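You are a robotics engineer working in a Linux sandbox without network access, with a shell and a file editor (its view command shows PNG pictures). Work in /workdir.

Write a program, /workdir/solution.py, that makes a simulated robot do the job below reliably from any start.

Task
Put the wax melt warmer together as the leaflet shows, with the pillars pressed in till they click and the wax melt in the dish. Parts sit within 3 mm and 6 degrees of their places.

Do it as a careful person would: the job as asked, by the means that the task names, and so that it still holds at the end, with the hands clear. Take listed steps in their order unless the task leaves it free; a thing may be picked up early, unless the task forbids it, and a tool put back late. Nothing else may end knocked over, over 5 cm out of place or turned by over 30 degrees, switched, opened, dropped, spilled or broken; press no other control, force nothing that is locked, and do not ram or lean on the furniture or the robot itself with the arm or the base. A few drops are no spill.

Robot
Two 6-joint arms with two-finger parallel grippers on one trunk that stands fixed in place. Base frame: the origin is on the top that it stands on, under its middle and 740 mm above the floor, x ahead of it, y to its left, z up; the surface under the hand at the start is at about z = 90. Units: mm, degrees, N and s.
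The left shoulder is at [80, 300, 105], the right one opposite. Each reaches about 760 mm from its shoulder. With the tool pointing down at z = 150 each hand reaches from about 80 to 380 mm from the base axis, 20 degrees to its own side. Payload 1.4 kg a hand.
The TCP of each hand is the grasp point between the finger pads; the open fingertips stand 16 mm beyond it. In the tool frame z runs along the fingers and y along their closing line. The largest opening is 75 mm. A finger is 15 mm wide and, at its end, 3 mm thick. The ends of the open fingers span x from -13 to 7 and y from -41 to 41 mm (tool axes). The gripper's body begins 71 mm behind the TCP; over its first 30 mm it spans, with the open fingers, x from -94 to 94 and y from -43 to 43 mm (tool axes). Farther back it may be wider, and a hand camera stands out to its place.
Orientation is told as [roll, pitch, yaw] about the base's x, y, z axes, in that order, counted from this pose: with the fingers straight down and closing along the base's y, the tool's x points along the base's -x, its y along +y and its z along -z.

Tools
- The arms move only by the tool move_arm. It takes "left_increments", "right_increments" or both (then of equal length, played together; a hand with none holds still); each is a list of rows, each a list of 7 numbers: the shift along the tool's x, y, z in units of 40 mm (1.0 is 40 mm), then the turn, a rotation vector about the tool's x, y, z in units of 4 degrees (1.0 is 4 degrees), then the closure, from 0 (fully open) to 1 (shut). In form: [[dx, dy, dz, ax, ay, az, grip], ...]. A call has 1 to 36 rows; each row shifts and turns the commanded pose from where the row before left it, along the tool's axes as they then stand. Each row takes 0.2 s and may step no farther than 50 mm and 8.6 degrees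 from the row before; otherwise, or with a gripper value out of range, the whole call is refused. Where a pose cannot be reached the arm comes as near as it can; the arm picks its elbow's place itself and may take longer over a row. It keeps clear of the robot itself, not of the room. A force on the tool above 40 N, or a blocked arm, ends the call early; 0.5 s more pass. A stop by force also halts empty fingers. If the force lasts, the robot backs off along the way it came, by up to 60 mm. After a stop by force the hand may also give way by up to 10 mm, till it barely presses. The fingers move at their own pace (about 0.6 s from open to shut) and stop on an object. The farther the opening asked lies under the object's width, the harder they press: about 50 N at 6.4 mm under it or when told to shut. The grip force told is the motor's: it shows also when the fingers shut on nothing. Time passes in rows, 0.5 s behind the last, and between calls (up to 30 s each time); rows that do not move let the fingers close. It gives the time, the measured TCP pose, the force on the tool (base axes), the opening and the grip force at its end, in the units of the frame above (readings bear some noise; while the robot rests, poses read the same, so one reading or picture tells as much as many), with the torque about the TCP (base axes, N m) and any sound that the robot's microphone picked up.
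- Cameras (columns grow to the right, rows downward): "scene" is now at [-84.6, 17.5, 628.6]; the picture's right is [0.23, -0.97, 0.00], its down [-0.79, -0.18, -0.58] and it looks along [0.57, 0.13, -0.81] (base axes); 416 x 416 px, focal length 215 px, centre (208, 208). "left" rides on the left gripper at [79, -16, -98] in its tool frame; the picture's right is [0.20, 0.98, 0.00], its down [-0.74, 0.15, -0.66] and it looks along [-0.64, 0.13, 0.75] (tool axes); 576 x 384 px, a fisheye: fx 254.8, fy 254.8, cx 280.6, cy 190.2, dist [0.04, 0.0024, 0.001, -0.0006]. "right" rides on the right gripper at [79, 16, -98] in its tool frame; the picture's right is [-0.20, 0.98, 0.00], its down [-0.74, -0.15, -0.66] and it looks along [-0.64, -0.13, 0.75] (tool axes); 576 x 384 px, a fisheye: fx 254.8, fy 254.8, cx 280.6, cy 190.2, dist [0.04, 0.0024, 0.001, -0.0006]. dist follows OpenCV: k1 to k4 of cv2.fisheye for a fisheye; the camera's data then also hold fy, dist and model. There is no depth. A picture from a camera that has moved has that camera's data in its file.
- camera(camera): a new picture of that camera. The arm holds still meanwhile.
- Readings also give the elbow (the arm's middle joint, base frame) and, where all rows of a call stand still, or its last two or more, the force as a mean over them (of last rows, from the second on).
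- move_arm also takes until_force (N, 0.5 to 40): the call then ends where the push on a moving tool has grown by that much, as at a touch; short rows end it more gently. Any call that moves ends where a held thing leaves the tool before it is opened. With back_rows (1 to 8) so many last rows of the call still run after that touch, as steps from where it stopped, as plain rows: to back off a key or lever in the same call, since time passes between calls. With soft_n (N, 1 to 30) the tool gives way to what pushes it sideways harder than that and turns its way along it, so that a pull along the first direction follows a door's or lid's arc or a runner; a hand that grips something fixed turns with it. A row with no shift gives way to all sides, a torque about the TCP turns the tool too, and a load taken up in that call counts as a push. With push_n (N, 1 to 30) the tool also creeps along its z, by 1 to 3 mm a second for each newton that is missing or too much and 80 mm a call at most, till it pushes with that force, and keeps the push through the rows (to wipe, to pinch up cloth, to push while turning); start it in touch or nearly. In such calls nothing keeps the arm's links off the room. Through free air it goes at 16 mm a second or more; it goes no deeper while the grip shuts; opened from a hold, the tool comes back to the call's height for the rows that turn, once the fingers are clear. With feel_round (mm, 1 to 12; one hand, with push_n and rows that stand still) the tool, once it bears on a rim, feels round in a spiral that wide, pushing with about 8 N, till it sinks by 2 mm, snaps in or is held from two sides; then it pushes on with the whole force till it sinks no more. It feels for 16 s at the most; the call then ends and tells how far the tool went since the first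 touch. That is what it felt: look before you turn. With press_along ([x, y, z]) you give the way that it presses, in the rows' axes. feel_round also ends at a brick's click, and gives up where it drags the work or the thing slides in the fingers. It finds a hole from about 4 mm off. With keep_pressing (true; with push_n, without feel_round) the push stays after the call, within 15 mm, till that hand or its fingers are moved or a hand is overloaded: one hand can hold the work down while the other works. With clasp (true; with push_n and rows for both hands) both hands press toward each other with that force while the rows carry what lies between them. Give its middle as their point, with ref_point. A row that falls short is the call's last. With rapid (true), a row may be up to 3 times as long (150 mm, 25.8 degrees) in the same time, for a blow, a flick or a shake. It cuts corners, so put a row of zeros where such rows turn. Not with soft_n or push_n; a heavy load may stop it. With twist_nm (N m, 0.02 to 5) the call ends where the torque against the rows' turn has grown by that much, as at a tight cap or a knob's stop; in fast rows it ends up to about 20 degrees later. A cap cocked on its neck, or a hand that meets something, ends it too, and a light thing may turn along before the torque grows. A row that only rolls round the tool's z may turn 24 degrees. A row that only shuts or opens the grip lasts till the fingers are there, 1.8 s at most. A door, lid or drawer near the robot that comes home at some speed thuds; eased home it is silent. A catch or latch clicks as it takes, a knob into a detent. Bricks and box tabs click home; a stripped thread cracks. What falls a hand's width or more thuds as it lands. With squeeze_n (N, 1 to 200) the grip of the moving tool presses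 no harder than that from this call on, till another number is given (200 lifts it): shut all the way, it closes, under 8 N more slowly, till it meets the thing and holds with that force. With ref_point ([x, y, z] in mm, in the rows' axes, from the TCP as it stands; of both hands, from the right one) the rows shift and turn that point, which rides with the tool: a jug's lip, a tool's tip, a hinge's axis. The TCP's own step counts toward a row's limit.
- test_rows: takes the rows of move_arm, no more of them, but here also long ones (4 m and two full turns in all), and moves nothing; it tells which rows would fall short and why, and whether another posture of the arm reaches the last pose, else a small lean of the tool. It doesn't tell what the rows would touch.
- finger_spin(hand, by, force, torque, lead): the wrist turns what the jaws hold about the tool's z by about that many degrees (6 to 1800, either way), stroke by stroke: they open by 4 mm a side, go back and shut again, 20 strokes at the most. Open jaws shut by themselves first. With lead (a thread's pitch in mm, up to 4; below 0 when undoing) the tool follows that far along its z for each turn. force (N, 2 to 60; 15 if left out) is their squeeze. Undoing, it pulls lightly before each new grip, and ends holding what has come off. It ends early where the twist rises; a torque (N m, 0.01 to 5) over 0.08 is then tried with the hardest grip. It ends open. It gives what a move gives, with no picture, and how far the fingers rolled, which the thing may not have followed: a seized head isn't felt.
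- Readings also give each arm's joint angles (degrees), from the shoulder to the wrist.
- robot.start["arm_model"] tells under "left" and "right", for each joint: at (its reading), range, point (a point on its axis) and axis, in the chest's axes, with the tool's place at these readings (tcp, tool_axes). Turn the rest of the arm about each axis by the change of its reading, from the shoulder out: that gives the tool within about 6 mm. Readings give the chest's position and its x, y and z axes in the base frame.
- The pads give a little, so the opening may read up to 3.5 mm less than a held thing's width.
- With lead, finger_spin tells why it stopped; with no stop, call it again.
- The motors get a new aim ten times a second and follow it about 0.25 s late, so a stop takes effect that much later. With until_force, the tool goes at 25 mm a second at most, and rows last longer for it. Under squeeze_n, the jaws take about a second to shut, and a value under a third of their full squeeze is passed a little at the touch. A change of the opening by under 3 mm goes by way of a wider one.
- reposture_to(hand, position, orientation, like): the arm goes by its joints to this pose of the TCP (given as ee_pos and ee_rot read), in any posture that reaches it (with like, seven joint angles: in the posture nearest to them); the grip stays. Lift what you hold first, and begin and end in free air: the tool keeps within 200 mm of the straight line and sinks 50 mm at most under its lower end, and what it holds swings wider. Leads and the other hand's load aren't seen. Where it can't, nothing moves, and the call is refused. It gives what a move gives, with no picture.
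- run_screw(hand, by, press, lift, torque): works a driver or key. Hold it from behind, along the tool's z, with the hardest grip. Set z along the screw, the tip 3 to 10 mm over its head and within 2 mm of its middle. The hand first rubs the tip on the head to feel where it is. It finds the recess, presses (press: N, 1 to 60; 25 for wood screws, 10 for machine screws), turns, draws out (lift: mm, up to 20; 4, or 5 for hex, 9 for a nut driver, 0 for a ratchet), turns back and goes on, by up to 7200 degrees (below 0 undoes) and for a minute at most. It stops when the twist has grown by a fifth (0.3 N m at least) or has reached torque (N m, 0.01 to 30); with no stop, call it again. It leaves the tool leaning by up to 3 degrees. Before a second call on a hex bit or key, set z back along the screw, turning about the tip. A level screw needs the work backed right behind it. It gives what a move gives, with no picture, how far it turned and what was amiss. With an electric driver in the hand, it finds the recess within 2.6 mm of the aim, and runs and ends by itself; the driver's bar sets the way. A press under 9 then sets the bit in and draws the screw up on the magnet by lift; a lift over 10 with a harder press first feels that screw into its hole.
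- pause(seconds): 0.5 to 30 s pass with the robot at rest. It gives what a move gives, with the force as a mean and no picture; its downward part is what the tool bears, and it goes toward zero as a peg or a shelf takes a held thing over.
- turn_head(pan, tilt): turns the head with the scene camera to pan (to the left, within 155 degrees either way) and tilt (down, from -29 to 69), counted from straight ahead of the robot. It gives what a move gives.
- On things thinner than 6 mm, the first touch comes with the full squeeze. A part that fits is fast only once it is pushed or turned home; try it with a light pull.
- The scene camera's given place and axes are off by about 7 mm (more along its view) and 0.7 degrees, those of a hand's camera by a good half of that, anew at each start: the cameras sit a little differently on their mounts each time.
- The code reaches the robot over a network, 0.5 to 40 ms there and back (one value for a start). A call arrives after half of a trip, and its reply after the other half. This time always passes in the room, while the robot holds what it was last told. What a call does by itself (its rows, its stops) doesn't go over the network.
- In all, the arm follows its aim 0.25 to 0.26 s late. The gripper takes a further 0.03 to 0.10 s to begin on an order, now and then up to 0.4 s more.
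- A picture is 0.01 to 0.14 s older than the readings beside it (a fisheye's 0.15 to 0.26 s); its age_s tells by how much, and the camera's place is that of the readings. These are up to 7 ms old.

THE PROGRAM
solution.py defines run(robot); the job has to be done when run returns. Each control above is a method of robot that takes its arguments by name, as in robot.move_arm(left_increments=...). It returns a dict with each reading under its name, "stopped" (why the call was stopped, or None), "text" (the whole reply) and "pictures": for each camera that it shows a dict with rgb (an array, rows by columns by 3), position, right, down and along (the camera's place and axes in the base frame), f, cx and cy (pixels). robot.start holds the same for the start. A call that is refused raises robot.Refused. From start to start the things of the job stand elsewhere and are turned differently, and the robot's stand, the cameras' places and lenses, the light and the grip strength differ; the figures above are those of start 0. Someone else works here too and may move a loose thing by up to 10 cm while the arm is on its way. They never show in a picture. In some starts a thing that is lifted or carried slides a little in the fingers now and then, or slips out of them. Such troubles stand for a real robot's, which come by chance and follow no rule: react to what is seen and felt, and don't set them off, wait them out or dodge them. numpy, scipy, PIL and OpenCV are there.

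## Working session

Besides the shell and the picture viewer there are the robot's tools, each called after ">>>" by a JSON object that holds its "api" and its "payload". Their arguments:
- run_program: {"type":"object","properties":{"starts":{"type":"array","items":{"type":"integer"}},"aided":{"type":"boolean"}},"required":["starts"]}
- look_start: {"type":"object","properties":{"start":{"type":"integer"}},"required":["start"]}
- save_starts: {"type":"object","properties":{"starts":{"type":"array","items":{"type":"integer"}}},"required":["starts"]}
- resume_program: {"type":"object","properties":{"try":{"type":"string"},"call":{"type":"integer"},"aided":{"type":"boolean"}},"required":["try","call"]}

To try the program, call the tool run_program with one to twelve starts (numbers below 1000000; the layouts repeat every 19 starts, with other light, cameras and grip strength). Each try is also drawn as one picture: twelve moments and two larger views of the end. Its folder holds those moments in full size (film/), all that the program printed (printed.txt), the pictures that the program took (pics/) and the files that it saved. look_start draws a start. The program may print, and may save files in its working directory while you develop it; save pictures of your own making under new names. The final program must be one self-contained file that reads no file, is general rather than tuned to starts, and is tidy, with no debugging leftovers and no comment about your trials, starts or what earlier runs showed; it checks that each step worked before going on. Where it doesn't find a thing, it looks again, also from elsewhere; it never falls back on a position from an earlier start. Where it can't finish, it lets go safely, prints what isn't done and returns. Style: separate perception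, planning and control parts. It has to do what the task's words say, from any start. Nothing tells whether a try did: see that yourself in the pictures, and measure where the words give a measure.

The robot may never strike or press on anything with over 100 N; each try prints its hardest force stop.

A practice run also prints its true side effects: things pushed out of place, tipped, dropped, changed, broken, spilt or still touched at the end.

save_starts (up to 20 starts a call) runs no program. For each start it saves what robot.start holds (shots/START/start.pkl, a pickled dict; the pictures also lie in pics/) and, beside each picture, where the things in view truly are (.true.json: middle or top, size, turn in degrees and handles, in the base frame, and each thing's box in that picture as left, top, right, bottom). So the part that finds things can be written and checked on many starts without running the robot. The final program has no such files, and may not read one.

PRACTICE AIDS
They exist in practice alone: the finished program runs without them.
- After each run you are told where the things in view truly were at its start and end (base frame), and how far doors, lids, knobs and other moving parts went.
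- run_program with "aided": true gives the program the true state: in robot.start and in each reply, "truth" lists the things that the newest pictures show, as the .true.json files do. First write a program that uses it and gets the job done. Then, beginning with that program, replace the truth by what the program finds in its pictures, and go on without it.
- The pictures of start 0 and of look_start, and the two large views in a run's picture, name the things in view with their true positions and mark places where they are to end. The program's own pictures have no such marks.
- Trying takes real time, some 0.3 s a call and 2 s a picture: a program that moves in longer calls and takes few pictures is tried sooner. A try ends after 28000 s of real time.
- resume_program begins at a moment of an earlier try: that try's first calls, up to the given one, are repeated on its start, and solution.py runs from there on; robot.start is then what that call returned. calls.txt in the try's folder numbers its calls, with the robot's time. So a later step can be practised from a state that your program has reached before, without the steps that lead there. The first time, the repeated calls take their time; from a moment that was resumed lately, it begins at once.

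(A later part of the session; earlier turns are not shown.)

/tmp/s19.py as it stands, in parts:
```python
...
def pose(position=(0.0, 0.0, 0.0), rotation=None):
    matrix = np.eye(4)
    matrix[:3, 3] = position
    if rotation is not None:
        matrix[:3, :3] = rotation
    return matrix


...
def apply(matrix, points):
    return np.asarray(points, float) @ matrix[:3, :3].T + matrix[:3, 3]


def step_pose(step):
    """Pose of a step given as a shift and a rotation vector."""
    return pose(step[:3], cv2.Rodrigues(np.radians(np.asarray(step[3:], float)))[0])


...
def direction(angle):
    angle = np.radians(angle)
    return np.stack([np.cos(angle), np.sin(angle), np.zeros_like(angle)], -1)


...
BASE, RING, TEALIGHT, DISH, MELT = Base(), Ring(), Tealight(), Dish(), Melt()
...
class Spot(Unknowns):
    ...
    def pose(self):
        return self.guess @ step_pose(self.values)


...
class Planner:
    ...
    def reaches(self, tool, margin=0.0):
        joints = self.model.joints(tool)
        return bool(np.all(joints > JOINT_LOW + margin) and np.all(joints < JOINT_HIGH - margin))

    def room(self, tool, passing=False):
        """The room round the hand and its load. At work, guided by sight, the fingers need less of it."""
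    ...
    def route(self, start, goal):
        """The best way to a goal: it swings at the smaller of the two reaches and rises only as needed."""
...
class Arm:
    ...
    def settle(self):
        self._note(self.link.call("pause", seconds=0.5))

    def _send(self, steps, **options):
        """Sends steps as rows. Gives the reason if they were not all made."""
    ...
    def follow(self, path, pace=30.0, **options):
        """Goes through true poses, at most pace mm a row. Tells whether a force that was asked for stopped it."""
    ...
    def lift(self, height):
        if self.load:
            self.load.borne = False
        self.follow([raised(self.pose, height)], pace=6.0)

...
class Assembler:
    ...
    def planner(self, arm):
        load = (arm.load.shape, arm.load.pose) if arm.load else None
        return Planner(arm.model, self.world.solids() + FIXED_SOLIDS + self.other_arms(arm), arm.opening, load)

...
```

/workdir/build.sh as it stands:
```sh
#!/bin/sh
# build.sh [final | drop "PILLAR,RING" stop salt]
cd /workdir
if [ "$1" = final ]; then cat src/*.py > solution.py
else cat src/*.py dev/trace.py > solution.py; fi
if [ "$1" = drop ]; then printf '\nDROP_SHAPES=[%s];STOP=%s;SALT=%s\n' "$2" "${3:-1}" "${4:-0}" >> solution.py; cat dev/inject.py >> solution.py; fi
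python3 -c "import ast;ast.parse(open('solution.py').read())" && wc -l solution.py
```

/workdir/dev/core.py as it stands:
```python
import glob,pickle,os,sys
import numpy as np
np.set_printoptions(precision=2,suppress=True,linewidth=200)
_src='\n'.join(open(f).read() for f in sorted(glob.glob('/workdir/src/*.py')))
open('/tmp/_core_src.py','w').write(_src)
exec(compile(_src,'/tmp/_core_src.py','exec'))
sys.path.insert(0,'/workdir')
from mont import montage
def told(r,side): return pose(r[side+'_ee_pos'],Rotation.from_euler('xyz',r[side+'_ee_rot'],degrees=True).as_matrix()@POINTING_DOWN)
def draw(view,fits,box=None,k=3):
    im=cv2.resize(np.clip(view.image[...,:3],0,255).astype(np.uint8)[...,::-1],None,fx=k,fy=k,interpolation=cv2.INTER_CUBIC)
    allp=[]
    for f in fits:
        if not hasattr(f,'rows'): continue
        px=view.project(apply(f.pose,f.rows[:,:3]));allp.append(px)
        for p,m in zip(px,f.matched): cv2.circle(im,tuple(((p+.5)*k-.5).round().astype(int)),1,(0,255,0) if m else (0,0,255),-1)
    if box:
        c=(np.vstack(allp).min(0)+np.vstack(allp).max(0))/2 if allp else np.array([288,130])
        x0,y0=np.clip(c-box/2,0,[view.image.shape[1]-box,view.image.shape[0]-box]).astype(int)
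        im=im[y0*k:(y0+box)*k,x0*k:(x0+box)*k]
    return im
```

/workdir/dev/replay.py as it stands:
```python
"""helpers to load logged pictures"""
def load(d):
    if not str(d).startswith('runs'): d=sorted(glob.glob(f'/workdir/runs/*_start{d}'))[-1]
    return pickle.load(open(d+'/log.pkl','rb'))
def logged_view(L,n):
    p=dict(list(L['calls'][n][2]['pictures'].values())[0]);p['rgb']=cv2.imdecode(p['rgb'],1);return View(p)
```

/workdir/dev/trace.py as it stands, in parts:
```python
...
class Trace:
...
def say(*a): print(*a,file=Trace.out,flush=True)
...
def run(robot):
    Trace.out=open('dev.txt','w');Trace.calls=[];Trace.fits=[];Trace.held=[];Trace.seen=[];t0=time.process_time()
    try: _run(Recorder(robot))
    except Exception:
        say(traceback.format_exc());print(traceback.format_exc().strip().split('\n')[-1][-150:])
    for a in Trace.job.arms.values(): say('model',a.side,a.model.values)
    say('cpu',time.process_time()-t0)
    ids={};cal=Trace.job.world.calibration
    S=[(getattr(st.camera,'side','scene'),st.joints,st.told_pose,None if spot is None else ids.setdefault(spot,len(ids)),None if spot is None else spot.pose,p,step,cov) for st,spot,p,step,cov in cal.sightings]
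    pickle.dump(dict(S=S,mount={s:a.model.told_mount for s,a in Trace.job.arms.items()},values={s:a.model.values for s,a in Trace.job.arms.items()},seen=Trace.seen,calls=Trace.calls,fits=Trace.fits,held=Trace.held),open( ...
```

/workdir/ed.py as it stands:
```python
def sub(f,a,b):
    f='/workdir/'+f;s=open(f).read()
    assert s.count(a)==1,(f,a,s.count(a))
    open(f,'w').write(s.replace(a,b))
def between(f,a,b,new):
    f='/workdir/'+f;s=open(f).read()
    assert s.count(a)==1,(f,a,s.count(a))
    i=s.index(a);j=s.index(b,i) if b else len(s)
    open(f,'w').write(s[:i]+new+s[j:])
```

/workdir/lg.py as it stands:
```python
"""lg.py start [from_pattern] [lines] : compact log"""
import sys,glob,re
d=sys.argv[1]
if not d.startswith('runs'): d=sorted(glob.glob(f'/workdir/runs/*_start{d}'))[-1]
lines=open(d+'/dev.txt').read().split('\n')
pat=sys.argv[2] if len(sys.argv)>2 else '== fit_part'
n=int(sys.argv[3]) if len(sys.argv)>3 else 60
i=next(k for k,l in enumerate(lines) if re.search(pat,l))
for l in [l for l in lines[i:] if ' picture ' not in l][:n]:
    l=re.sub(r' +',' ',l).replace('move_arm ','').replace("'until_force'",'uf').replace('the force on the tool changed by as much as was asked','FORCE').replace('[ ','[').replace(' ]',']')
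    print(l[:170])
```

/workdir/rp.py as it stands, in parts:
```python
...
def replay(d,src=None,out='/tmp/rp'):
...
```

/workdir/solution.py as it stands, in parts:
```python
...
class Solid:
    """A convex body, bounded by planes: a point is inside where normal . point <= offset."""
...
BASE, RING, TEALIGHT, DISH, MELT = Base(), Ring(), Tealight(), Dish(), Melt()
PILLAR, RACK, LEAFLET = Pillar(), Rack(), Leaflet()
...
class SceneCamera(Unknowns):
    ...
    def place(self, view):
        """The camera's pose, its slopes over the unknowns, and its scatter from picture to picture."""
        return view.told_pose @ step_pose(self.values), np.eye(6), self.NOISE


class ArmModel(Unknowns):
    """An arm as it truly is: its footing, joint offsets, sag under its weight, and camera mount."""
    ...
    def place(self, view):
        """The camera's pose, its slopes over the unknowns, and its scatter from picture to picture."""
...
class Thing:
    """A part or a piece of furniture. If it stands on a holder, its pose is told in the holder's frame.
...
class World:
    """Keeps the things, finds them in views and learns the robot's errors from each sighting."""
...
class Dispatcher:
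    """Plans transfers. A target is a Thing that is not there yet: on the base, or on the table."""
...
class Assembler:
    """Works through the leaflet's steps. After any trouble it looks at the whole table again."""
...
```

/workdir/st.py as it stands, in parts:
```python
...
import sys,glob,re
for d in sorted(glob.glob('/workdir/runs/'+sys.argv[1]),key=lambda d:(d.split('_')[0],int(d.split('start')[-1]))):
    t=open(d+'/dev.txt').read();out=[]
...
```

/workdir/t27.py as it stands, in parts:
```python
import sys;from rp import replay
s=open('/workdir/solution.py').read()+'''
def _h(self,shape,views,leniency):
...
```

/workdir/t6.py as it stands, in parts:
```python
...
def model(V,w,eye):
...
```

```bash
cd /workdir; for s in 200 201 205; do echo "--- $s"; python3 lg.py $s 'INJECT' 16; done
```

```text
--- 200
INJECT brass pillar 0 23 [479.06 154.23 80.65]
#131 left n=1 t=177.8 [476.8, 155.4, 110.2] F [-1.0, 0.4, 0.4] w 22.1 0.1 
#133 left n=2 t=180.0 [476.8, 155.4, 110.2] F [-0.2, 0.0, 0.3] w 13.8 55.8 
INJECT: still held
#134 left n=22 t=185.7 [203.2, 181.3, 124.5] F [0.7, -0.4, -0.1] w 13.8 55.1 
 held brass pillar SLIP ok sh 0.69 n 60 sur 2.6 [3.1 0.24 12.09 0.61 3.76 -0.17]
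 sight #136 slate base ok sh 0.93 n 140 sur 1.5 [245.75 165.21 0.28] yaw -166.4 tilt 0.1
 offset [8.53 22.29]
#137 left n=2 t=188.0 [203.1, 180.5, 120.6] F [-1.5, -0.8, 15.2] w 13.8 54.7 
 held brass pillar SLIP ok sh 0.95 n 73 sur 2.0 [5.11 0.31 20.62 -0. -0.81 0.02]
 sight #139 slate base ok sh 0.93 n 171 sur 2.0 [245.78 165.15 -0.53] yaw -166.4 tilt 0.1
 offset [6.36 10.92]
#140 left n=3 t=190.6 [206.8, 178.5, 121.5] F [0.6, -0.6, -0.1] w 13.8 54.9 
 held brass pillar ok sh 0.92 n 71 sur 1.0 [4.86 0.34 21.19 -0.09 -0.79 0.04]
 sight #142 slate base ok sh 0.93 n 154 sur 1.1 [245.36 165.02 0.04] yaw -166.5 tilt 0.1
 offset [2.6 9.98]
--- 201
INJECT brass pillar 0 19 [407.91 161.04 79.93]
#133 left n=1 t=192.1 [401.9, 166.6, 108.2] F [-0.1, -0.4, -0.9] w 22.3 0.0 
#135 left n=2 t=194.2 [401.9, 166.6, 108.1] F [0.0, -0.8, 0.0] w 14.1 51.8 
INJECT: still held
#136 left n=18 t=198.4 [147.0, 16.2, 125.4] F [0.3, -0.9, 0.1] w 14.1 51.7 
 held brass pillar SLIP ok sh 0.59 n 47 sur 1.0 [0.85 0.05 12.44 0.37 2.31 -0.11]
 sight #138 slate base ok sh 0.92 n 154 sur 1.2 [151.91 -37.88 0.02] yaw 127.8 tilt 0.1
 offset [3.5 23.14]
#139 left n=2 t=200.7 [144.3, 18.2, 115.2] F [0.1, -1.4, -0.5] w 14.1 51.9 
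 held brass pillar ok sh 0.72 n 57 sur 1.1 [1.03 0.17 12.75 0.62 2.39 -0.22]
 sight #141 slate base ok sh 0.92 n 151 sur 1.1 [151.84 -37.8 0.48] yaw 127.8 tilt 0.1
 offset [1.71 12.96]
#142 left n=3 t=203.1 [144.7, 18.0, 116.9] F [-0.4, -1.9, 1.1] w 14.1 52.2 
 held brass pillar ok sh 0.72 n 58 sur 1.0 [1.11 0.1 12.79 0.56 2.79 -0.18]
 sight #144 slate base ok sh 0.92 n 154 sur 1.0 [152.08 -37.6 0.13] yaw 127.8 tilt 0.1
 offset [2.11 14.36]
--- 205
INJECT brass pillar 0 21 [480.58 221.66 81.91]
#80 left n=1 t=129.5 [488.0, 225.3, 110.2] F [1.8, -0.6, 0.1] w 21.7 0.0 
#82 left n=2 t=131.7 [487.8, 225.0, 110.7] F [-0.4, -0.6, -0.1] w 14.0 58.7 
INJECT: still held
#83 left n=20 t=136.4 [248.7, -51.0, 125.9] F [2.6, -4.9, 0.6] w 14.0 59.1 
 held brass pillar SLIP ok sh 0.64 n 51 sur 2.6 [1.47 0.35 8.04 0.75 4.11 -0.12]
 sight #85 slate base ok sh 0.99 n 129 sur 1.6 [252.78 -4.38 -0.17] yaw 163.3 tilt 0.1
 offset [6.31 26.58]
#86 left n=4 t=139.2 [245.4, -48.9, 114.6] F [2.6, -4.7, 1.0] w 14.0 59.4 
 held brass pillar ok sh 0.69 n 55 sur 1.0 [1.25 0.52 8.09 0.77 3.49 -0.12]
 sight #88 slate base ok sh 0.99 n 131 sur 1.4 [253.64 -4.59 -0.2] yaw 163.4 tilt 0.1
 offset [3.94 14.59]
#89 left n=4 t=141.9 [246.9, -49.7, 114.1] F [-3.8, 5.2, -2.6] w 14.0 59.8 
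 held brass pillar ok sh 0.74 n 60 sur 1.3 [1.33 0.58 8.1 0.91 3.44 -0.14]
 sight #91 slate base ok sh 0.99 n 132 sur 1.4 [253.69 -4.72 -0.3] yaw 163.3 tilt 0.1
 offset [3.61 14.74]
```

```bash
cd /workdir; for s in 202 203 204; do echo "--- $s"; grep -E "INJECT|TRUTH|HUNT|TROUBLE|^==|how|move \(|snap" runs/019_start$s/dev.txt | sed -n '/INJECT/,$p' | cut -c1-210; done
```

```text
--- 202
INJECT brass pillar 3 9 [463.82 292.48  98.18]
!! TROUBLE the brass pillar slipped out of the fingers
== survey
    TRUTH {'name': 'brass pillar', 'centre': [452.0, 291.0, 49.0], 'size': [15.0, 15.0, 98.0], 'yaw': -125.0, 'tilt': 0, 'foot_top_z': [0.0, 98.0]}
== hunt brass pillar  
    HUNT brass pillar reach 200.0 at [425. 303.   0.]: 0.62 mid [461.9 292.3  48.4] axis [0. 0. 1.]
== fit_part brass pillar
    move ('left', array([462., 292.,  -1.]), array([360., 316.,  11.]))
== take left brass pillar brass pillar
    how [-1. 15.  0.]
    TRUTH {'name': 'brass pillar', 'centre': [452.0, 291.0, 69.0], 'size': [15.0, 15.0, 98.0], 'yaw': -125.0, 'tilt': 0, 'foot_top_z': [20.0, 118.0]}
== put left brass pillar
    TRUTH {'name': 'brass pillar', 'centre': [349.0, 313.0, 95.0], 'size': [15.0, 15.0, 98.0], 'yaw': -122.0, 'tilt': 0, 'foot_top_z': [46.0, 144.0]}
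    TRUTH {'name': 'brass pillar', 'centre': [348.0, 316.0, 74.0], 'size': [15.0, 15.0, 98.0], 'yaw': -121.0, 'tilt': 0, 'foot_top_z': [25.0, 123.0]}
    TRUTH {'name': 'brass pillar', 'centre': [350.0, 315.0, 74.0], 'size': [15.0, 15.0, 98.0], 'yaw': -122.0, 'tilt': 0, 'foot_top_z': [25.0, 123.0]}
#134 move_arm left n=6 t=228.7 {'until_force': 11.0} [351.1, 314.7, 86.2] F [1.2, -1.3, 7.1] w 14.1 51.3  {'heard': 'snap'}
--- 203
INJECT brass pillar 4 17 [352.41 277.61 105.84]
!! TROUBLE the brass pillar slipped out of the fingers
== survey
    TRUTH {'name': 'brass pillar', 'centre': [353.0, 274.0, 49.0], 'size': [15.0, 15.0, 98.0], 'yaw': -120.0, 'tilt': 0, 'foot_top_z': [0.0, 98.0]}
== hunt brass pillar  
    HUNT brass pillar reach 200.0 at [314. 279.   0.]: 0.68 mid [348.6 277.9  48.3] axis [0. 0. 1.]
== fit_part brass pillar
    move ('left', array([349., 278.,  -1.]), array([285., 363.,  11.]))
== take left brass pillar brass pillar
    how [-4. 15.  0.]
    TRUTH {'name': 'brass pillar', 'centre': [352.0, 274.0, 68.0], 'size': [15.0, 15.0, 98.0], 'yaw': -120.0, 'tilt': 1, 'foot_top_z': [19.0, 118.0]}
== put left brass pillar
    TRUTH {'name': 'brass pillar', 'centre': [291.0, 361.0, 97.0], 'size': [15.0, 15.0, 98.0], 'yaw': -100.0, 'tilt': 0, 'foot_top_z': [47.0, 146.0]}
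    TRUTH {'name': 'brass pillar', 'centre': [290.0, 358.0, 74.0], 'size': [15.0, 15.0, 98.0], 'yaw': -100.0, 'tilt': 0, 'foot_top_z': [24.0, 123.0]}
    TRUTH {'name': 'brass pillar', 'centre': [290.0, 361.0, 75.0], 'size': [15.0, 15.0, 98.0], 'yaw': -100.0, 'tilt': 0, 'foot_top_z': [26.0, 124.0]}
    TRUTH {'name': 'brass pillar', 'centre': [289.0, 359.0, 72.0], 'size': [15.0, 15.0, 98.0], 'yaw': -100.0, 'tilt': 0, 'foot_top_z': [23.0, 121.0]}
#153 move_arm left n=5 t=241.1 {'until_force': 11.0} [291.0, 362.2, 91.0] F [2.8, -1.0, 3.3] w 13.9 52.8  {'heard': 'snap'}
--- 204
INJECT brass pillar 6 15 [402.46 414.15 108.05]
!! TROUBLE the brass pillar slipped out of the fingers
== survey
    TRUTH {'name': 'brass pillar', 'centre': [413.0, 410.0, 49.0], 'size': [15.0, 15.0, 98.0], 'yaw': -138.0, 'tilt': 0, 'foot_top_z': [0.0, 98.0]}
== hunt brass pillar  
    HUNT brass pillar reach 200.0 at [390. 449.   0.]: 0.69 mid [399.7 413.6  49.4] axis [0. 0. 1.]
== fit_part brass pillar
    move ('left', array([400., 414.,   0.]), array([459., 508.,  11.]))
== take left brass pillar brass pillar
    how [18. 15.  0.]
    TRUTH {'name': 'brass pillar', 'centre': [413.0, 410.0, 69.0], 'size': [15.0, 15.0, 98.0], 'yaw': -138.0, 'tilt': 0, 'foot_top_z': [20.0, 118.0]}
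== put left brass pillar
    TRUTH {'name': 'brass pillar', 'centre': [472.0, 504.0, 97.0], 'size': [15.0, 15.0, 98.0], 'yaw': -130.0, 'tilt': 0, 'foot_top_z': [48.0, 146.0]}
    TRUTH {'name': 'brass pillar', 'centre': [470.0, 503.0, 74.0], 'size': [15.0, 15.0, 98.0], 'yaw': -129.0, 'tilt': 1, 'foot_top_z': [25.0, 123.0]}
    TRUTH {'name': 'brass pillar', 'centre': [472.0, 504.0, 76.0], 'size': [15.0, 15.0, 98.0], 'yaw': -130.0, 'tilt': 0, 'foot_top_z': [27.0, 125.0]}
#178 move_arm left n=6 t=276.8 {'until_force': 11.0} [472.3, 514.5, 94.1] F [3.9, 1.3, -0.5] w 13.9 55.0  {'heard': 'snap'}
```

```bash
cd /workdir; cat > /tmp/e.py <<'EOF'
exec(open('/workdir/ed.py').read())
between('dev/inject.py','        del s.due[sh];path','        say(\'INJECT: still held\')','''        del s.due[sh];path=s.planner(arm).route(arm.pose,goal);k=max(int(s.rng.uniform(0.0,0.97)*len(path)),1)
        arm.follow(path[1:k+1])
        if s.rng.random()<0.85:
            a=s.rng.uniform(0,360);tip=s.rng.uniform(8,20)
            for sign in (1,-1):
                g=pose(arm.pose[:3,3]+(0,0,6),step_pose(np.r_[0,0,0,sign*tip*direction(a)])[:3,:3]@arm.pose[:3,:3])
                if s.planner(arm).reaches(g,2.0) and s.planner(arm).room(g,True)>3: arm.follow([g]);break
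        load,arm.load=arm.load,None;arm.closure=1-min((arm.opening+(18 if sh is RING else 12))/75,1)
        say('INJECT',sh.name,k,len(path),apply(arm.pose@load.pose,sh.middle))
        arm._send([np.zeros(6)]);arm.settle();arm.lift(15.0);arm.load=load;arm.closure=1.0;arm._send([np.zeros(6)]*2)
''')
EOF
python3 /tmp/e.py; ./build.sh drop PILLAR 1 0; cat > dr.py <<'EOF'
"""dr.py glob: compact story of the drops"""
import sys,glob,re
for d in sorted(glob.glob('/workdir/runs/'+sys.argv[1]),key=lambda d:(d.split('_')[0],int(d.split('start')[-1]))):
    out=[];on=False;truth=None
    for l in open(d+'/dev.txt'):
        l=re.sub(r' +',' ',l.strip()).replace('[ ','[').replace(' ]',']').replace('brass ','').replace('array','')
        if l.startswith('INJECT') or 'slipped' in l: on=True
        if not on or 'no room' in l: continue
        if l.startswith('== survey'): truth=None
        if l.startswith('TRUTH'):
            t=eval(l[6:])
            if truth is None or '-v' in sys.argv: out.append(f"T{t['centre']} yaw{t['yaw']} tilt{t['tilt']}")
            truth=t
        elif l.startswith(('INJECT','HUNT','!!','move','how','== lay','== put','== lose','Traceback','cpu','DETOUR')): out.append(l[:110])
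        elif 'snap' in l: out.append('snap')
    print(d.split('/')[-1],'; '.join(out))
EOF
```

```text
2417 solution.py
```

>>> {"api": "run_program", "payload": {"starts": [206,207,208,209,210,211,212,213], "aided": true}}

```text
start 206: the program ran to its end; ended at 354 s after 235 calls; force stops 0; side effects: none; picture: runs/020_start206/film.png
truly, at the start (base frame, mm): slate base middle [325.0, 163.0, 11.0], turned 159.0 degrees; tealight middle [600.0, 328.0, 8.0], turned 161.0 degrees; dish ring middle [156.0, 2.0, 5.0], turned 52.0 degrees; melt dish middle [311.0, -28.0, 16.0], turned -137.0 degrees; wax melt middle [443.0, 294.0, 10.0], turned 89.0 degrees; brass pillar middle [562.0, 224.0, 60.0], turned -131.0 degrees; brass pillar middle [532.0, 190.0, 60.0], turned -131.0 degrees; brass pillar middle [503.0, 156.0, 60.0], turned -131.0 degrees; pillar rack middle [532.0, 190.0, 11.0], turned -131.0 degrees; warmer leaflet middle [718.0, 129.0, 133.0], turned -134.0 degrees; second window handle middle [555.0, -263.0, 487.0], turned to 0.0 degrees (shut 0.0, open 90.0)
truly, at the end (base frame, mm): slate base middle [325.0, 164.0, 11.0], turned 158.0 degrees; tealight middle [325.0, 164.0, 25.0], turned 125.0 degrees; dish ring middle [156.0, 2.0, 5.0], turned 52.0 degrees; melt dish middle [311.0, -28.0, 16.0], turned -137.0 degrees; wax melt middle [443.0, 294.0, 10.0], turned 89.0 degrees; brass pillar middle [299.0, 197.0, 60.0], turned -119.0 degrees; brass pillar middle [309.0, 124.0, 60.0], turned -139.0 degrees; brass pillar middle [368.0, 169.0, 60.0], turned -121.0 degrees; pillar rack middle [532.0, 190.0, 11.0], turned -131.0 degrees; second window handle middle [555.0, -263.0, 487.0], turned to 0.0 degrees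 (shut 0.0, open 90.0); warmer leaflet middle [718.0, 129.0, 133.0], turned -134.0 degrees
truly, parts that move: second window handle turns from 0 (shut) to 90 (open) degrees: 0 at the start, 0 to 0 on the way, 0 at the end
Trouble: the brass pillar slipped out of the fingers.
<run_path>.Done: recovered

start 207: the program ran to its end; ended at 321 s after 187 calls; force stops 0; side effects: none; picture: runs/020_start207/film.png
truly, at the start (base frame, mm): slate base middle [169.0, -97.0, 11.0], turned -110.0 degrees; tealight middle [175.0, 115.0, 8.0], turned -33.0 degrees; dish ring middle [421.0, -81.0, 5.0], turned 125.0 degrees; melt dish middle [342.0, -269.0, 16.0], turned 119.0 degrees; wax melt middle [264.0, 174.0, 10.0], turned 145.0 degrees; brass pillar middle [372.0, 224.0, 60.0], turned -87.0 degrees; brass pillar middle [375.0, 179.0, 60.0], turned -87.0 degrees; brass pillar middle [377.0, 134.0, 60.0], turned -87.0 degrees; warmer leaflet middle [551.0, 236.0, 133.0], turned -92.0 degrees; pillar rack middle [375.0, 179.0, 11.0], turned -87.0 degrees
truly, at the end (base frame, mm): slate base middle [170.0, -97.0, 11.0], turned -109.0 degrees; tealight middle [170.0, -96.0, 25.0], turned -50.0 degrees; dish ring middle [421.0, -81.0, 5.0], turned 125.0 degrees; melt dish middle [342.0, -269.0, 16.0], turned 119.0 degrees; wax melt middle [264.0, 174.0, 10.0], turned 145.0 degrees; brass pillar middle [210.0, -111.0, 60.0], turned 150.0 degrees; brass pillar middle [374.0, 179.0, 60.0], turned -87.0 degrees; brass pillar middle [377.0, 134.0, 60.0], turned -87.0 degrees; pillar rack middle [374.0, 179.0, 11.0], turned -87.0 degrees
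Trouble: the brass pillar slipped out of the fingers.
<run_path>.Done: recovered

start 208: the program ran to its end; ended at 374 s after 248 calls; force stops 0; side effects: none; picture: runs/020_start208/film.png
truly, at the start (base frame, mm): slate base middle [380.0, 177.0, 11.0], turned -125.0 degrees; tealight middle [216.0, 420.0, 8.0], turned 179.0 degrees; dish ring middle [183.0, 182.0, 5.0], turned -133.0 degrees; melt dish middle [234.0, 13.0, 16.0], turned 28.0 degrees; wax melt middle [257.0, 349.0, 10.0], turned -45.0 degrees; brass pillar middle [501.0, 344.0, 60.0], turned -144.0 degrees; brass pillar middle [465.0, 317.0, 60.0], turned -144.0 degrees; second window handle middle [555.0, -193.0, 487.0], turned to 0.0 degrees (shut 0.0, open 90.0); pillar rack middle [501.0, 344.0, 11.0], turned -144.0 degrees
truly, at the end (base frame, mm): slate base middle [380.0, 177.0, 11.0], turned -125.0 degrees; tealight middle [381.0, 178.0, 25.0], turned 120.0 degrees; dish ring middle [183.0, 182.0, 5.0], turned -133.0 degrees; melt dish middle [234.0, 13.0, 16.0], turned 28.0 degrees; wax melt middle [257.0, 349.0, 10.0], turned -45.0 degrees; brass pillar middle [341.0, 160.0, 60.0], turned -38.0 degrees; brass pillar middle [384.0, 220.0, 60.0], turned -179.0 degrees; brass pillar middle [415.0, 153.0, 60.0], turned 175.0 degrees; pillar rack middle [501.0, 344.0, 11.0], turned -144.0 degrees; warmer leaflet middle [717.0, 239.0, 133.0], turned -137.0 degrees
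truly, parts that move: second window handle turns from 0 (shut) to 90 (open) degrees: 0 at the start, 0 to 0 on the way, 0 at the end
Trouble: the brass pillar slipped out of the fingers.
<run_path>.Done: recovered

start 209: the program ran to its end; ended at 488 s after 304 calls; force stops 0; side effects: none; picture: runs/020_start209/film.png
truly, at the start (base frame, mm): slate base middle [151.0, 174.0, 11.0], turned -15.0 degrees; tealight middle [440.0, 365.0, 8.0], turned 94.0 degrees; dish ring middle [289.0, 40.0, 5.0], turned -89.0 degrees; melt dish middle [500.0, -48.0, 16.0], turned 100.0 degrees; wax melt middle [337.0, 184.0, 10.0], turned 149.0 degrees; brass pillar middle [501.0, 282.0, 60.0], turned -105.0 degrees; brass pillar middle [489.0, 238.0, 60.0], turned -105.0 degrees; brass pillar middle [478.0, 195.0, 60.0], turned -105.0 degrees; pillar rack middle [489.0, 238.0, 11.0], turned -105.0 degrees; warmer leaflet middle [672.0, 183.0, 133.0], turned -135.0 degrees; second window handle middle [555.0, -263.0, 487.0], turned to 0.0 degrees (shut 0.0, open 90.0)
truly, at the end (base frame, mm): slate base middle [150.0, 172.0, 11.0], turned -18.0 degrees; tealight middle [150.0, 171.0, 25.0], turned 55.0 degrees; dish ring middle [289.0, 40.0, 5.0], turned -89.0 degrees; melt dish middle [500.0, -48.0, 16.0], turned 100.0 degrees; brass pillar middle [489.0, 238.0, 60.0], turned -105.0 degrees; brass pillar middle [178.0, 140.0, 60.0], turned -132.0 degrees; pillar rack middle [489.0, 238.0, 11.0], turned -105.0 degrees
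truly, parts that move: second window handle turns from 0 (shut) to 90 (open) degrees: 0 at the start, 0 to 0 on the way, 0 at the end
Trouble: the brass pillar slipped out of the fingers.
Trouble: the brass pillar is out of the right hand's reach.
Trouble: the place of the brass pillar is out of the left hand's reach.
<run_path>.Done: recovered

start 210: the program ran to its end; ended at 253 s after 150 calls; force stops 0; side effects: none; picture: runs/020_start210/film.png
truly, at the start (base frame, mm): slate base middle [207.0, 450.0, 11.0], turned -92.0 degrees; tealight middle [312.0, 339.0, 8.0], turned -91.0 degrees; dish ring middle [257.0, 147.0, 5.0], turned 153.0 degrees; melt dish middle [158.0, -30.0, 16.0], turned 49.0 degrees; wax melt middle [476.0, 384.0, 10.0], turned 151.0 degrees; brass pillar middle [423.0, 332.0, 60.0], turned -134.0 degrees; brass pillar middle [392.0, 300.0, 60.0], turned -134.0 degrees; brass pillar middle [361.0, 267.0, 60.0], turned -134.0 degrees; pillar rack middle [392.0, 300.0, 11.0], turned -134.0 degrees; warmer leaflet middle [635.0, 183.0, 133.0], turned -149.0 degrees
truly, at the end (base frame, mm): slate base middle [207.0, 450.0, 11.0], turned -92.0 degrees; tealight middle [207.0, 450.0, 25.0], turned 4.0 degrees; dish ring middle [257.0, 147.0, 5.0], turned 153.0 degrees; melt dish middle [158.0, -30.0, 16.0], turned 49.0 degrees; wax melt middle [476.0, 384.0, 10.0], turned 151.0 degrees; brass pillar middle [423.0, 332.0, 60.0], turned -134.0 degrees; brass pillar middle [392.0, 300.0, 60.0], turned -134.0 degrees; brass pillar middle [250.0, 448.0, 60.0], turned -10.0 degrees; pillar rack middle [392.0, 300.0, 11.0], turned -134.0 degrees
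truly, parts that move: second window handle turns from 0 (shut) to 90 (open) degrees: 0 at the start, 0 to 0 on the way, 0 at the end
Trouble: the brass pillar slipped out of the fingers.
<run_path>.Done: recovered

start 211: the program ran to its end; ended at 266 s after 167 calls; force stops 0; side effects: none; picture: runs/020_start211/film.png
truly, at the start (base frame, mm): slate base middle [311.0, 166.0, 11.0], turned -61.0 degrees; tealight middle [337.0, 357.0, 8.0], turned -148.0 degrees; dish ring middle [177.0, 44.0, 5.0], turned 76.0 degrees; melt dish middle [412.0, -20.0, 16.0], turned -37.0 degrees; wax melt middle [252.0, 405.0, 10.0], turned -4.0 degrees; brass pillar middle [480.0, 308.0, 60.0], turned -130.0 degrees; brass pillar middle [451.0, 273.0, 60.0], turned -130.0 degrees; brass pillar middle [423.0, 239.0, 60.0], turned -130.0 degrees; pillar rack middle [451.0, 273.0, 11.0], turned -130.0 degrees; warmer leaflet middle [642.0, 179.0, 133.0], turned -143.0 degrees; second window handle middle [555.0, -263.0, 487.0], turned to 0.0 degrees (shut 0.0, open 90.0)
truly, at the end (base frame, mm): slate base middle [311.0, 166.0, 11.0], turned -61.0 degrees; tealight middle [311.0, 167.0, 25.0], turned -170.0 degrees; dish ring middle [177.0, 44.0, 5.0], turned 76.0 degrees; melt dish middle [412.0, -20.0, 16.0], turned -37.0 degrees; wax melt middle [252.0, 405.0, 10.0], turned -4.0 degrees; brass pillar middle [480.0, 308.0, 60.0], turned -130.0 degrees; brass pillar middle [451.0, 273.0, 60.0], turned -130.0 degrees; brass pillar middle [349.0, 187.0, 60.0], turned 131.0 degrees; pillar rack middle [451.0, 273.0, 11.0], turned -130.0 degrees; warmer leaflet middle [642.0, 179.0, 133.0], turned -143.0 degrees; second window handle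 middle [555.0, -263.0, 487.0], turned to 0.0 degrees (shut 0.0, open 90.0)
truly, parts that move: second window handle turns from 0 (shut) to 90 (open) degrees: 0 at the start, 0 to 0 on the way, 0 at the end
Trouble: the brass pillar slipped out of the fingers.
<run_path>.Done: recovered

start 212: the program ran to its end; ended at 763 s after 456 calls; force stops 0; side effects: none; picture: runs/020_start212/film.png
truly, at the start (base frame, mm): slate base middle [348.0, 259.0, 11.0], turned -125.0 degrees; tealight middle [630.0, 414.0, 8.0], turned -39.0 degrees; dish ring middle [198.0, 110.0, 5.0], turned -105.0 degrees; melt dish middle [318.0, -79.0, 16.0], turned 165.0 degrees; wax melt middle [427.0, -35.0, 10.0], turned -83.0 degrees; brass pillar middle [500.0, 400.0, 60.0], turned -131.0 degrees; brass pillar middle [471.0, 366.0, 60.0], turned -131.0 degrees; brass pillar middle [442.0, 331.0, 60.0], turned -131.0 degrees; pillar rack middle [471.0, 366.0, 11.0], turned -131.0 degrees; second window handle middle [590.0, -228.0, 487.0], turned to 0.0 degrees (shut 0.0, open 90.0)
truly, at the end (base frame, mm): slate base middle [348.0, 259.0, 11.0], turned -125.0 degrees; tealight middle [348.0, 258.0, 25.0], turned -74.0 degrees; dish ring middle [198.0, 110.0, 5.0], turned -105.0 degrees; melt dish middle [318.0, -79.0, 16.0], turned 165.0 degrees; wax melt middle [427.0, -35.0, 10.0], turned -83.0 degrees; brass pillar middle [273.0, 340.0, 8.0], turned 93.0 degrees; brass pillar middle [352.0, 302.0, 60.0], turned -152.0 degrees; brass pillar middle [383.0, 234.0, 60.0], turned -133.0 degrees; pillar rack middle [471.0, 366.0, 11.0], turned -131.0 degrees
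truly, parts that move: second window handle turns from 0 (shut) to 90 (open) degrees: 0 at the start, 0 to 0 on the way, 0 at the end
Trouble: the brass pillar slipped out of the fingers.
Trouble: the brass pillar or its place is out of reach.
Trouble: the brass pillar or its place is out of reach.
Trouble: the brass pillar or its place is out of reach.
Trouble: the brass pillar or its place is out of reach.
Trouble: the brass pillar or its place is out of reach.
Trouble: the brass pillar or its place is out of reach.
Trouble: the brass pillar or its place is out of reach.
Trouble: the brass pillar or its place is out of reach.
Trouble: the brass pillar or its place is out of reach.
Trouble: the brass pillar or its place is out of reach.
Trouble: the brass pillar or its place is out of reach.
Trouble: the brass pillar or its place is out of reach.
Not put in place: brass pillar, dish ring, melt dish, wax melt.

start 213: the program ran to its end; ended at 765 s after 433 calls; force stops 0; side effects: none; picture: runs/020_start213/film.png
truly, at the start (base frame, mm): slate base middle [239.0, 226.0, 11.0], turned -123.0 degrees; tealight middle [246.0, 367.0, 8.0], turned -132.0 degrees; dish ring middle [150.0, 38.0, 5.0], turned 54.0 degrees; melt dish middle [395.0, 47.0, 16.0], turned 35.0 degrees; wax melt middle [467.0, 151.0, 10.0], turned -97.0 degrees; brass pillar middle [471.0, 282.0, 60.0], turned -159.0 degrees; brass pillar middle [429.0, 266.0, 60.0], turned -159.0 degrees; brass pillar middle [387.0, 250.0, 60.0], turned -159.0 degrees; pillar rack middle [429.0, 266.0, 11.0], turned -159.0 degrees; warmer leaflet middle [701.0, 136.0, 133.0], turned -136.0 degrees; second window handle middle [555.0, -263.0, 487.0], turned to 0.0 degrees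 (shut 0.0, open 90.0)
truly, at the end (base frame, mm): slate base middle [239.0, 226.0, 11.0], turned -123.0 degrees; tealight middle [238.0, 227.0, 25.0], turned -177.0 degrees; dish ring middle [150.0, 38.0, 5.0], turned 54.0 degrees; melt dish middle [395.0, 47.0, 16.0], turned 35.0 degrees; wax melt middle [467.0, 151.0, 10.0], turned -97.0 degrees; brass pillar middle [472.0, 281.0, 60.0], turned -159.0 degrees; brass pillar middle [448.0, 259.0, 29.0], turned -111.0 degrees; brass pillar middle [275.0, 203.0, 60.0], turned 169.0 degrees; pillar rack middle [429.0, 266.0, 11.0], turned -159.0 degrees; second window handle middle [555.0, -263.0, 487.0], turned to 0.0 degrees (shut 0.0, open 90.0)
truly, parts that move: second window handle turns from 0 (shut) to 90 (open) degrees: 0 at the start, 0 to 0 on the way, 0 at the end
Trouble: the brass pillar slipped out of the fingers.
Trouble: the brass pillar has moved.
Trouble: the brass pillar or its place is out of reach.
Trouble: the brass pillar or its place is out of reach.
Trouble: the brass pillar or its place is out of reach.
Trouble: the brass pillar or its place is out of reach.
Trouble: the brass pillar or its place is out of reach.
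Trouble: the brass pillar or its place is out of reach.
Trouble: the brass pillar or its place is out of reach.
Trouble: the brass pillar or its place is out of reach.
Trouble: the brass pillar or its place is out of reach.
Trouble: the brass pillar or its place is out of reach.
Trouble: the brass pillar or its place is out of reach.
Not put in place: brass pillar, brass pillar, dish ring, melt dish, wax melt.
```

```bash
cd /workdir; python3 dr.py '020*' | cut -c1-1500
```

```text
020_start206 INJECT pillar 17 18 [296.57 198.02 103.18]; !! TROUBLE the pillar slipped out of the fingers; T[229.0, 318.0, 8.0] yaw104.0 tilt90; HUNT pillar reach 200.0 at [301. 196. 0.]: 0.70 mid [219.3 317.5 7.7] axis [-0.97 -0.26 -0.]; move ('left', ([267., 330., 8.]), ([214., 231., 7.])); how [15. -20. 0.]; == lay_down left pillar; move ('left', ([215., 232., 7.]), ([290., 197., 11.])); how [83. -33. 0.]; == put left pillar; snap; Traceback (most recent call last):; cpu 124.21730862
020_start207 INJECT pillar 27 31 [201.05 -51.88 131.28]; !! TROUBLE the pillar slipped out of the fingers; T[150.0, 27.0, 8.0] yaw-85.0 tilt90; HUNT pillar reach 200.0 at [201. -54. 0.]: 0.69 mid [153.5 30.7 7.7] axis [-0.99 -0.12 0.]; move ('left', ([202., 36., 8.]), ([297., 10., 7.])); how [7. -12. 0.]; == lay_down left pillar; move ('left', ([293., 9., 7.]), ([217., -107., 11.])); how [-30. 40. 0.]; == put left pillar; DETOUR 32; snap; Traceback (most recent call last):; cpu 154.737045943
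020_start208 INJECT pillar 23 26 [308.99 175.7 111.93]; !! TROUBLE the pillar slipped out of the fingers; T[308.0, 121.0, 8.0] yaw178.0 tilt90; HUNT pillar reach 200.0 at [310. 177. 0.]: 0.67 mid [305.1 117.7 7.2] axis [-0.04 -1. 0.]; move ('left', ([307., 167., 7.]), ([185., -105., 7.])); how [-92. 10. 0.]; == lay_down left pillar; move ('right', ([182., -106., 9.]), ([339., 156., 11.])); how [-45. -33. 0.]; == put right pillar; snap; Traceback (most recent call last):; cpu 147.946643895
020_start209 INJECT pillar 8 22 [313.93 230.59 129.66]; !! TROUBLE the pillar slipped out of the fingers; T[297.0, 154.0, 8.0] yaw-20.0 tilt90; HUNT pillar reach 200.0 at [313. 229. 0.]: 0.64 mid [289.3 155.2 7.1] axis [-0.32 -0.95 -0.]; move ('right', ([305., 202., 7.]), ([102., 162., 11.])); !! TROUBLE the pillar is out of the right hand's reach; move ('left', ([276., 116., 8.]), ([174., 143., 11.])); how [-109. 40. -1.]; T[297.0, 154.0, 27.0] yaw-21.0 tilt90; == put left pillar; !! TROUBLE the place of the pillar is out of the left hand's reach; T[89.0, 488.0, 176.0] yaw-133.0 tilt105; == lay_down left pillar; move ('left', ([202., -58., 8.]), ([174., 143., 11.])); DETOUR 44; how [13. 40. -1.]; == put left pillar; DETOUR 24; snap; Traceback (most recent call last):; cpu 257.033360953
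020_start210 INJECT pillar 4 15 [313.12 272.99 117.38]; !! TROUBLE the pillar slipped out of the fingers; T[236.0, 256.0, 8.0] yaw-72.0 tilt90; HUNT pillar reach 200.0 at [314. 273. 0.]: 0.72 mid [246.1 253. 8.2] axis [-0.95 -0.3 0.]; move ('left', ([293., 268., 8.]), ([262., 446., 11.])); how [17. 35. -1.]; == put left pillar; snap; Traceback (most recent call last):; cpu 117.304169429
020_start211 INJECT pillar 1 9 [412.13 249.55 95.89]; !! TROUBLE the pillar slipped out of the fingers; T[339.0, 453.0, 8.0] yaw-72.0 tilt90; HUNT pillar reach 200.0 at [413. 249. 0.]: 0.22 mid [454.8 284.9 62.1] axis [-0.18 0.01 0.98]; HUNT pillar reach 700.0 at [413. 249. 0.]: 0.68 mid [329.8 461.5 8.] axis [-0.94 -0.34 0.]; move ('left', ([376., 478., 8.]), ([346., 196., 11.])); how [20. 40. 0.]; == put left pillar; snap; Traceback (most recent call last):; cpu 152.371834939
020_start212 INJECT pillar 11 17 [307.95 310.04 115.97]; !! TROUBLE the pillar slipped out of the fingers; T[273.0, 340.0, 8.0] yaw93.0 tilt90; HUNT pillar reach 200.0 at [309. 309. 0.]: 0.72 mid [261.5 340.5 7.2] axis [-1. -0.05 0.]; move None; !! TROUBLE the pillar or its place is out of reach; move None; !! TROUBLE the pillar or its place is out of reach; move None; !! TROUBLE the pillar or its place is out of reach; move None; !! TROUBLE the pillar or its place is out of reach; move None; !! TROUBLE the pillar or its place is out of reach; move None; !! TROUBLE the pillar or its place is out of reach; move None; !! TROUBLE the pillar or its place is out of reach; move None; !! TROUBLE the pillar or its place is out of reach; move None; !! TROUBLE the pillar or its place is out of reach; move None; !! TROUBLE the pillar or its place is out of reach; move None; !! TROUBLE the pillar or its place is out of reach;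 move None; !! TROUBLE the pillar or its place is out of reach; cpu 225.42713289
020_start213 INJECT pillar 1 10 [390.66 282.21 96.41]; !! TROUBLE the pillar slipped out of the fingers; T[448.0, 259.0, 29.0] yaw-111.0 tilt90; HUNT pillar reach 200.0 at [394. 282. 0.]: 0.43 mid [426.3 274.4 29.9] axis [-0.95 0.31 -0.09]; move ('left', ([473., 259., 34.]), ([226., 276., 11.])); how [-19. 45. 0.]; HUNT pillar reach 120.0 at [443. 271. 27.]: 0.12 mid [350.4 264.1 7.3] axis [-0.44 0.9 0.]; HUNT pillar reach 120.0 at [443. 271. 27.]: 0.31 mid [361.6 238.6 7.3] axis [-0.6 0.8 -0.]; !! TROUBLE the pillar has moved; move None; !! TROUBLE the pillar or its place is out of reach; move None; !! TROUBLE the pillar or its place is out of reach; move None; !! TROUBLE the pillar or its place is out of reach; move None; !! TROUBLE the pillar or its place is out of reach; move None; !! TROUBLE the pillar or its place is out of reach; move None; !! TROUBLE the pillar or its place is out of reach; move None; !! TROUBLE the pillar or its place is out of reach; move None; !! TROUBLE the pillar or its place is out of reach; move None; !! TROUBLE the pillar or its place is out of reach; move None; !! TROUBLE the pillar or its place is out of reach; move None; !! TROUBLE the pillar or its place is out of reach; cpu 235.48769259099998
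```

```bash
cd /workdir; cat > dev/snap.py <<'EOF'
Trace.snaps=[]
def _snapshot(job,tag):
    th=lambda t:(t.shape.name,t.pose.copy(),t.tumbled,t.seated,t.seen,[th(m) for m in t.members])
    Trace.snaps.append(dict(tag=tag,call=len(Trace.calls)-1,things=[th(t) for t in job.world.things.values()],working=job.working,
        arms={s:dict(mount=a.model.told_mount,values=a.model.values.copy(),refused=list(a.model.refused),told=a.told,opening=a.opening,load=a.load and (a.load.shape.name,a.load.pose)) for s,a in job.arms.items()}))
_nm3=Assembler.next_move
def _snap_next(s): _snapshot(s,'move');return _nm3(s)
Assembler.next_move=_snap_next
_lk3=Assembler.look
def _snap_look(s,arm=None):
    v=_lk3(s,arm);_snapshot(s,'look');Trace.snaps[-1]['view']=(v.pose,[(x.normals,x.offsets) for x in v.blockers],v.joints,arm and arm.side);return v
Assembler.look=_snap_look
EOF
cat > /tmp/e.py <<'EOF'
exec(open('/workdir/ed.py').read())
sub('dev/trace.py',"seen=Trace.seen,","seen=Trace.seen,snaps=Trace.snaps,")
sub('build.sh','cat src/*.py dev/trace.py >','cat src/*.py dev/trace.py dev/snap.py >')
EOF
python3 /tmp/e.py; cat > resnap.py <<'EOF'
"""resnap.py dir maxmoves: replays an older run to get snapshots"""
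import sys,pickle;from rp import replay
d=sys.argv[1];s=open(d+'/solution.py').read()+open('dev/snap.py').read()+'''
_nm4=Dispatcher.next_move
def _none(s,*a):
    r=_nm4(s,*a)
    if r is None: raise SystemExit
    return r
Dispatcher.next_move=_none
import builtins;builtins.TR=Trace
'''
p='/tmp/s'+d.split('/')[-1]+'.py';open(p,'w').write(s)
try: replay(d,p,'/tmp/rp'+d.split('/')[-1])
except SystemExit: pass
L=pickle.load(open('/workdir/'+d+'/log.pkl','rb'));L['snaps']=TR.snaps;pickle.dump(L,open('/workdir/'+d+'/log.pkl','wb'));print(len(TR.snaps))
EOF
cat > dev/state.py <<'EOF'
from core import *
exec(open('/workdir/dev/replay.py').read())
SH={s.name:s for s in (BASE,RING,TEALIGHT,DISH,MELT,PILLAR,RACK,LEAFLET)}
def restore(snap):
    M={}
    for s,a in snap['arms'].items():
        M[s]=ArmModel(s,a['mount']);M[s].values=a['values'].copy();M[s].refused=list(a['refused'])
    W=World([*M.values()])
    def mk(t,holder=None):
        x=Thing(SH[t[0]],t[1],holder,t[2]);x.seated,x.seen=t[3:5];x.members=[mk(m,x) for m in t[5]];return x
    for t in snap['things']: W.things[SH[t[0]]]=mk(t)
    for m in M.values():
        c=W.calibration.columns[m];W.calibration.covariance[c,c]*=0.0004
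    return W,M
def snap_at(L,call,tag=None): return [s for s in L['snaps'] if s['call']<=call and tag in (None,s['tag'])][-1]
def view_at(L,n,M=None):
    s=[s for s in L['snaps'] if s['call']==n and 'view' in s][0];v=logged_view(L,n)
    v.pose=s['view'][0];v.blockers=[Solid(*x) for x in s['view'][1]];v.joints=s['view'][2];v.number=n
    if M and s['view'][3]: v.camera=M[s['view'][3]];v.pose=v.camera.place(v)[0]
    return v
EOF
export OMP_NUM_THREADS=1; (timeout 550 python3 resnap.py runs/020_start212 & timeout 550 python3 resnap.py runs/020_start213; wait); python3 lg.py 213 'HUNT' 40
```

```text
Trouble: the brass pillar slipped out of the fingers.
55
Trouble: the brass pillar slipped out of the fingers.
Trouble: the brass pillar has moved.
56
 HUNT brass pillar reach 200.0 at [394. 282. 0.]: 0.43 mid [426.3 274.4 29.9] axis [-0.95 0.31 -0.09]
== fit_part brass pillar
 move ('left', array([473., 259., 34.]), array([226., 276., 11.]))
== take left brass pillar brass pillar
#142 left n=1 t=238.3 [403.1, 282.9, 112.2] F [-0.2, -0.7, -0.3] w 28.1 0.0 
#143 left n=17 t=242.6 [402.6, 273.2, 90.2] F [1.6, 0.2, 0.6] w 28.1 0.1 
 sight #145 brass pillar ok sh 1.00 n 48 sur 0.1 mid [442.1 270.5 27.8] axis [-0.94 0.33 -0.01]
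#146 left n=1 t=245.1 [406.5, 274.1, 88.1] F [0.0, 0.3, 0.7] w 28.1 0.1 
 sight #148 brass pillar ok sh 0.96 n 45 sur 0.6 mid [443. 270.9 26.9] axis [-0.95 0.33 -0.01]
 how [-19. 45. 0.]
#149 left n=5 t=248.3 {uf: 20.0} [427.1, 266.5, 62.7] F [-2.4, 0.9, 0.2] w 28.1 0.0 
 sight #151 brass pillar no fit 
 HUNT brass pillar reach 120.0 at [443. 271. 27.]: 0.12 mid [350.4 264.1 7.3] axis [-0.44 0.9 0.]
#152 left n=2 t=253.8 {uf: 20.0} [437.7, 263.5, 55.6] F [-1.4, -0.3, 2.1] w 28.1 0.1 
 sight #154 brass pillar no fit 
 guessR #154 mid [527. 249.9 7.5] axis [0.92 -0.39 0.] -> 0.26 mid [524.4 255.7 7.9] axis [0.82 -0.58 0.]
 guessR #154 mid [355.5 242.9 7.5] axis [-0.44 0.9 0.] -> 0.31 mid [361.6 238.6 7.3] axis [-0.6 0.8 -0.]
 guess #154 mid [404.5 305.9 20.7] axis [0.91 0.24 -0.34] -> 0.21 mid [421.5 305.4 22.7] axis [0.9 0.37 -0.23]
 HUNT brass pillar reach 120.0 at [443. 271. 27.]: 0.31 mid [361.6 238.6 7.3] axis [-0.6 0.8 -0.]
 sight #154 brass pillar BAD sh 0.00 n 0 sur 0.0 
!! TROUBLE the brass pillar has moved
== survey
#155 left n=5 t=259.9 [438.7, 263.1, 80.0] F [2.8, 0.4, -1.2] w 28.1 0.0 
#156 left n=10 t=262.6 [439.3, 263.3, 179.9] F [-3.7, 0.0, -2.8] w 28.1 0.0 
#157 left n=1 t=263.7 [439.1, 263.3, 179.2] F [0.4, 0.1, -0.2] w 75.0 0.1 
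#158 right n=2 t=264.7 [242.0, -302.7, 182.3] F [-1.6, 0.5, -1.7] w 75.0 0.2 
#159 left n=32 t=271.8 [80.7, 505.8, 194.9] F [0.0, 1.5, 2.4] w 75.0 0.0 
#162 left n=9 t=275.3 [196.9, 455.6, 190.0] F [0.0, -1.4, -1.0] w 75.0 0.1 
#165 left n=11 t=279.2 [265.2, 327.8, 189.0] F [0.0, 0.4, -1.0] w 75.0 0.1 
#168 left n=9 t=282.7 [243.3, 202.5, 190.4] F [-1.4, -0.1, -1.7] w 75.0 0.0 
#171 left n=9 t=286.2 [155.9, 113.0, 192.4] F [0.0, -1.4, 0.8] w 75.0 0.1 
#174 left n=13 t=290.6 [262.5, 254.5, 188.2] F [-1.9, 0.6, -0.8] w 75.0 0.1 
#177 right n=11 t=294.5 [182.2, -166.2, 183.3] F [-0.5, -1.3, -1.1] w 75.0 0.1 
#180 right n=10 t=298.2 [238.4, -271.3, 182.1] F [-0.7, 0.4, -1.1] w 75.0 0.0 
 sight #161 leaflet ok sh 0.94 n 101 sur 1.5 [541.5 95.19 2.36] yaw -134.8 tilt 0.2
 sight #176 leaflet ok sh 0.94 n 101 sur 1.4 [541.69 95.23 2.31] yaw -134.8 tilt 0.2
 sight #173 dish ring ok sh 0.90 n 165 sur 0.8 [145.22 39.62 -0.36] yaw 176.4 tilt 0.1
 sight #170 dish ring ok sh 0.91 n 136 sur 1.7 [145.13 40.09 -1.11] yaw 176.3 tilt 0.2
 sight #179 dish ring ok sh 0.85 n 157 sur 1.2 [145.36 39.15 -0.32] yaw 176.2 tilt 0.1
 sight #167 dish ring BAD sh 0.00 n 0 sur 0.0 
```

```bash
cd /workdir; rm -f v/sv.png; python3 sv.py 213 145,148,151,154 288 192 340 300 2
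```

```text
(1200, 1360, 3)
```

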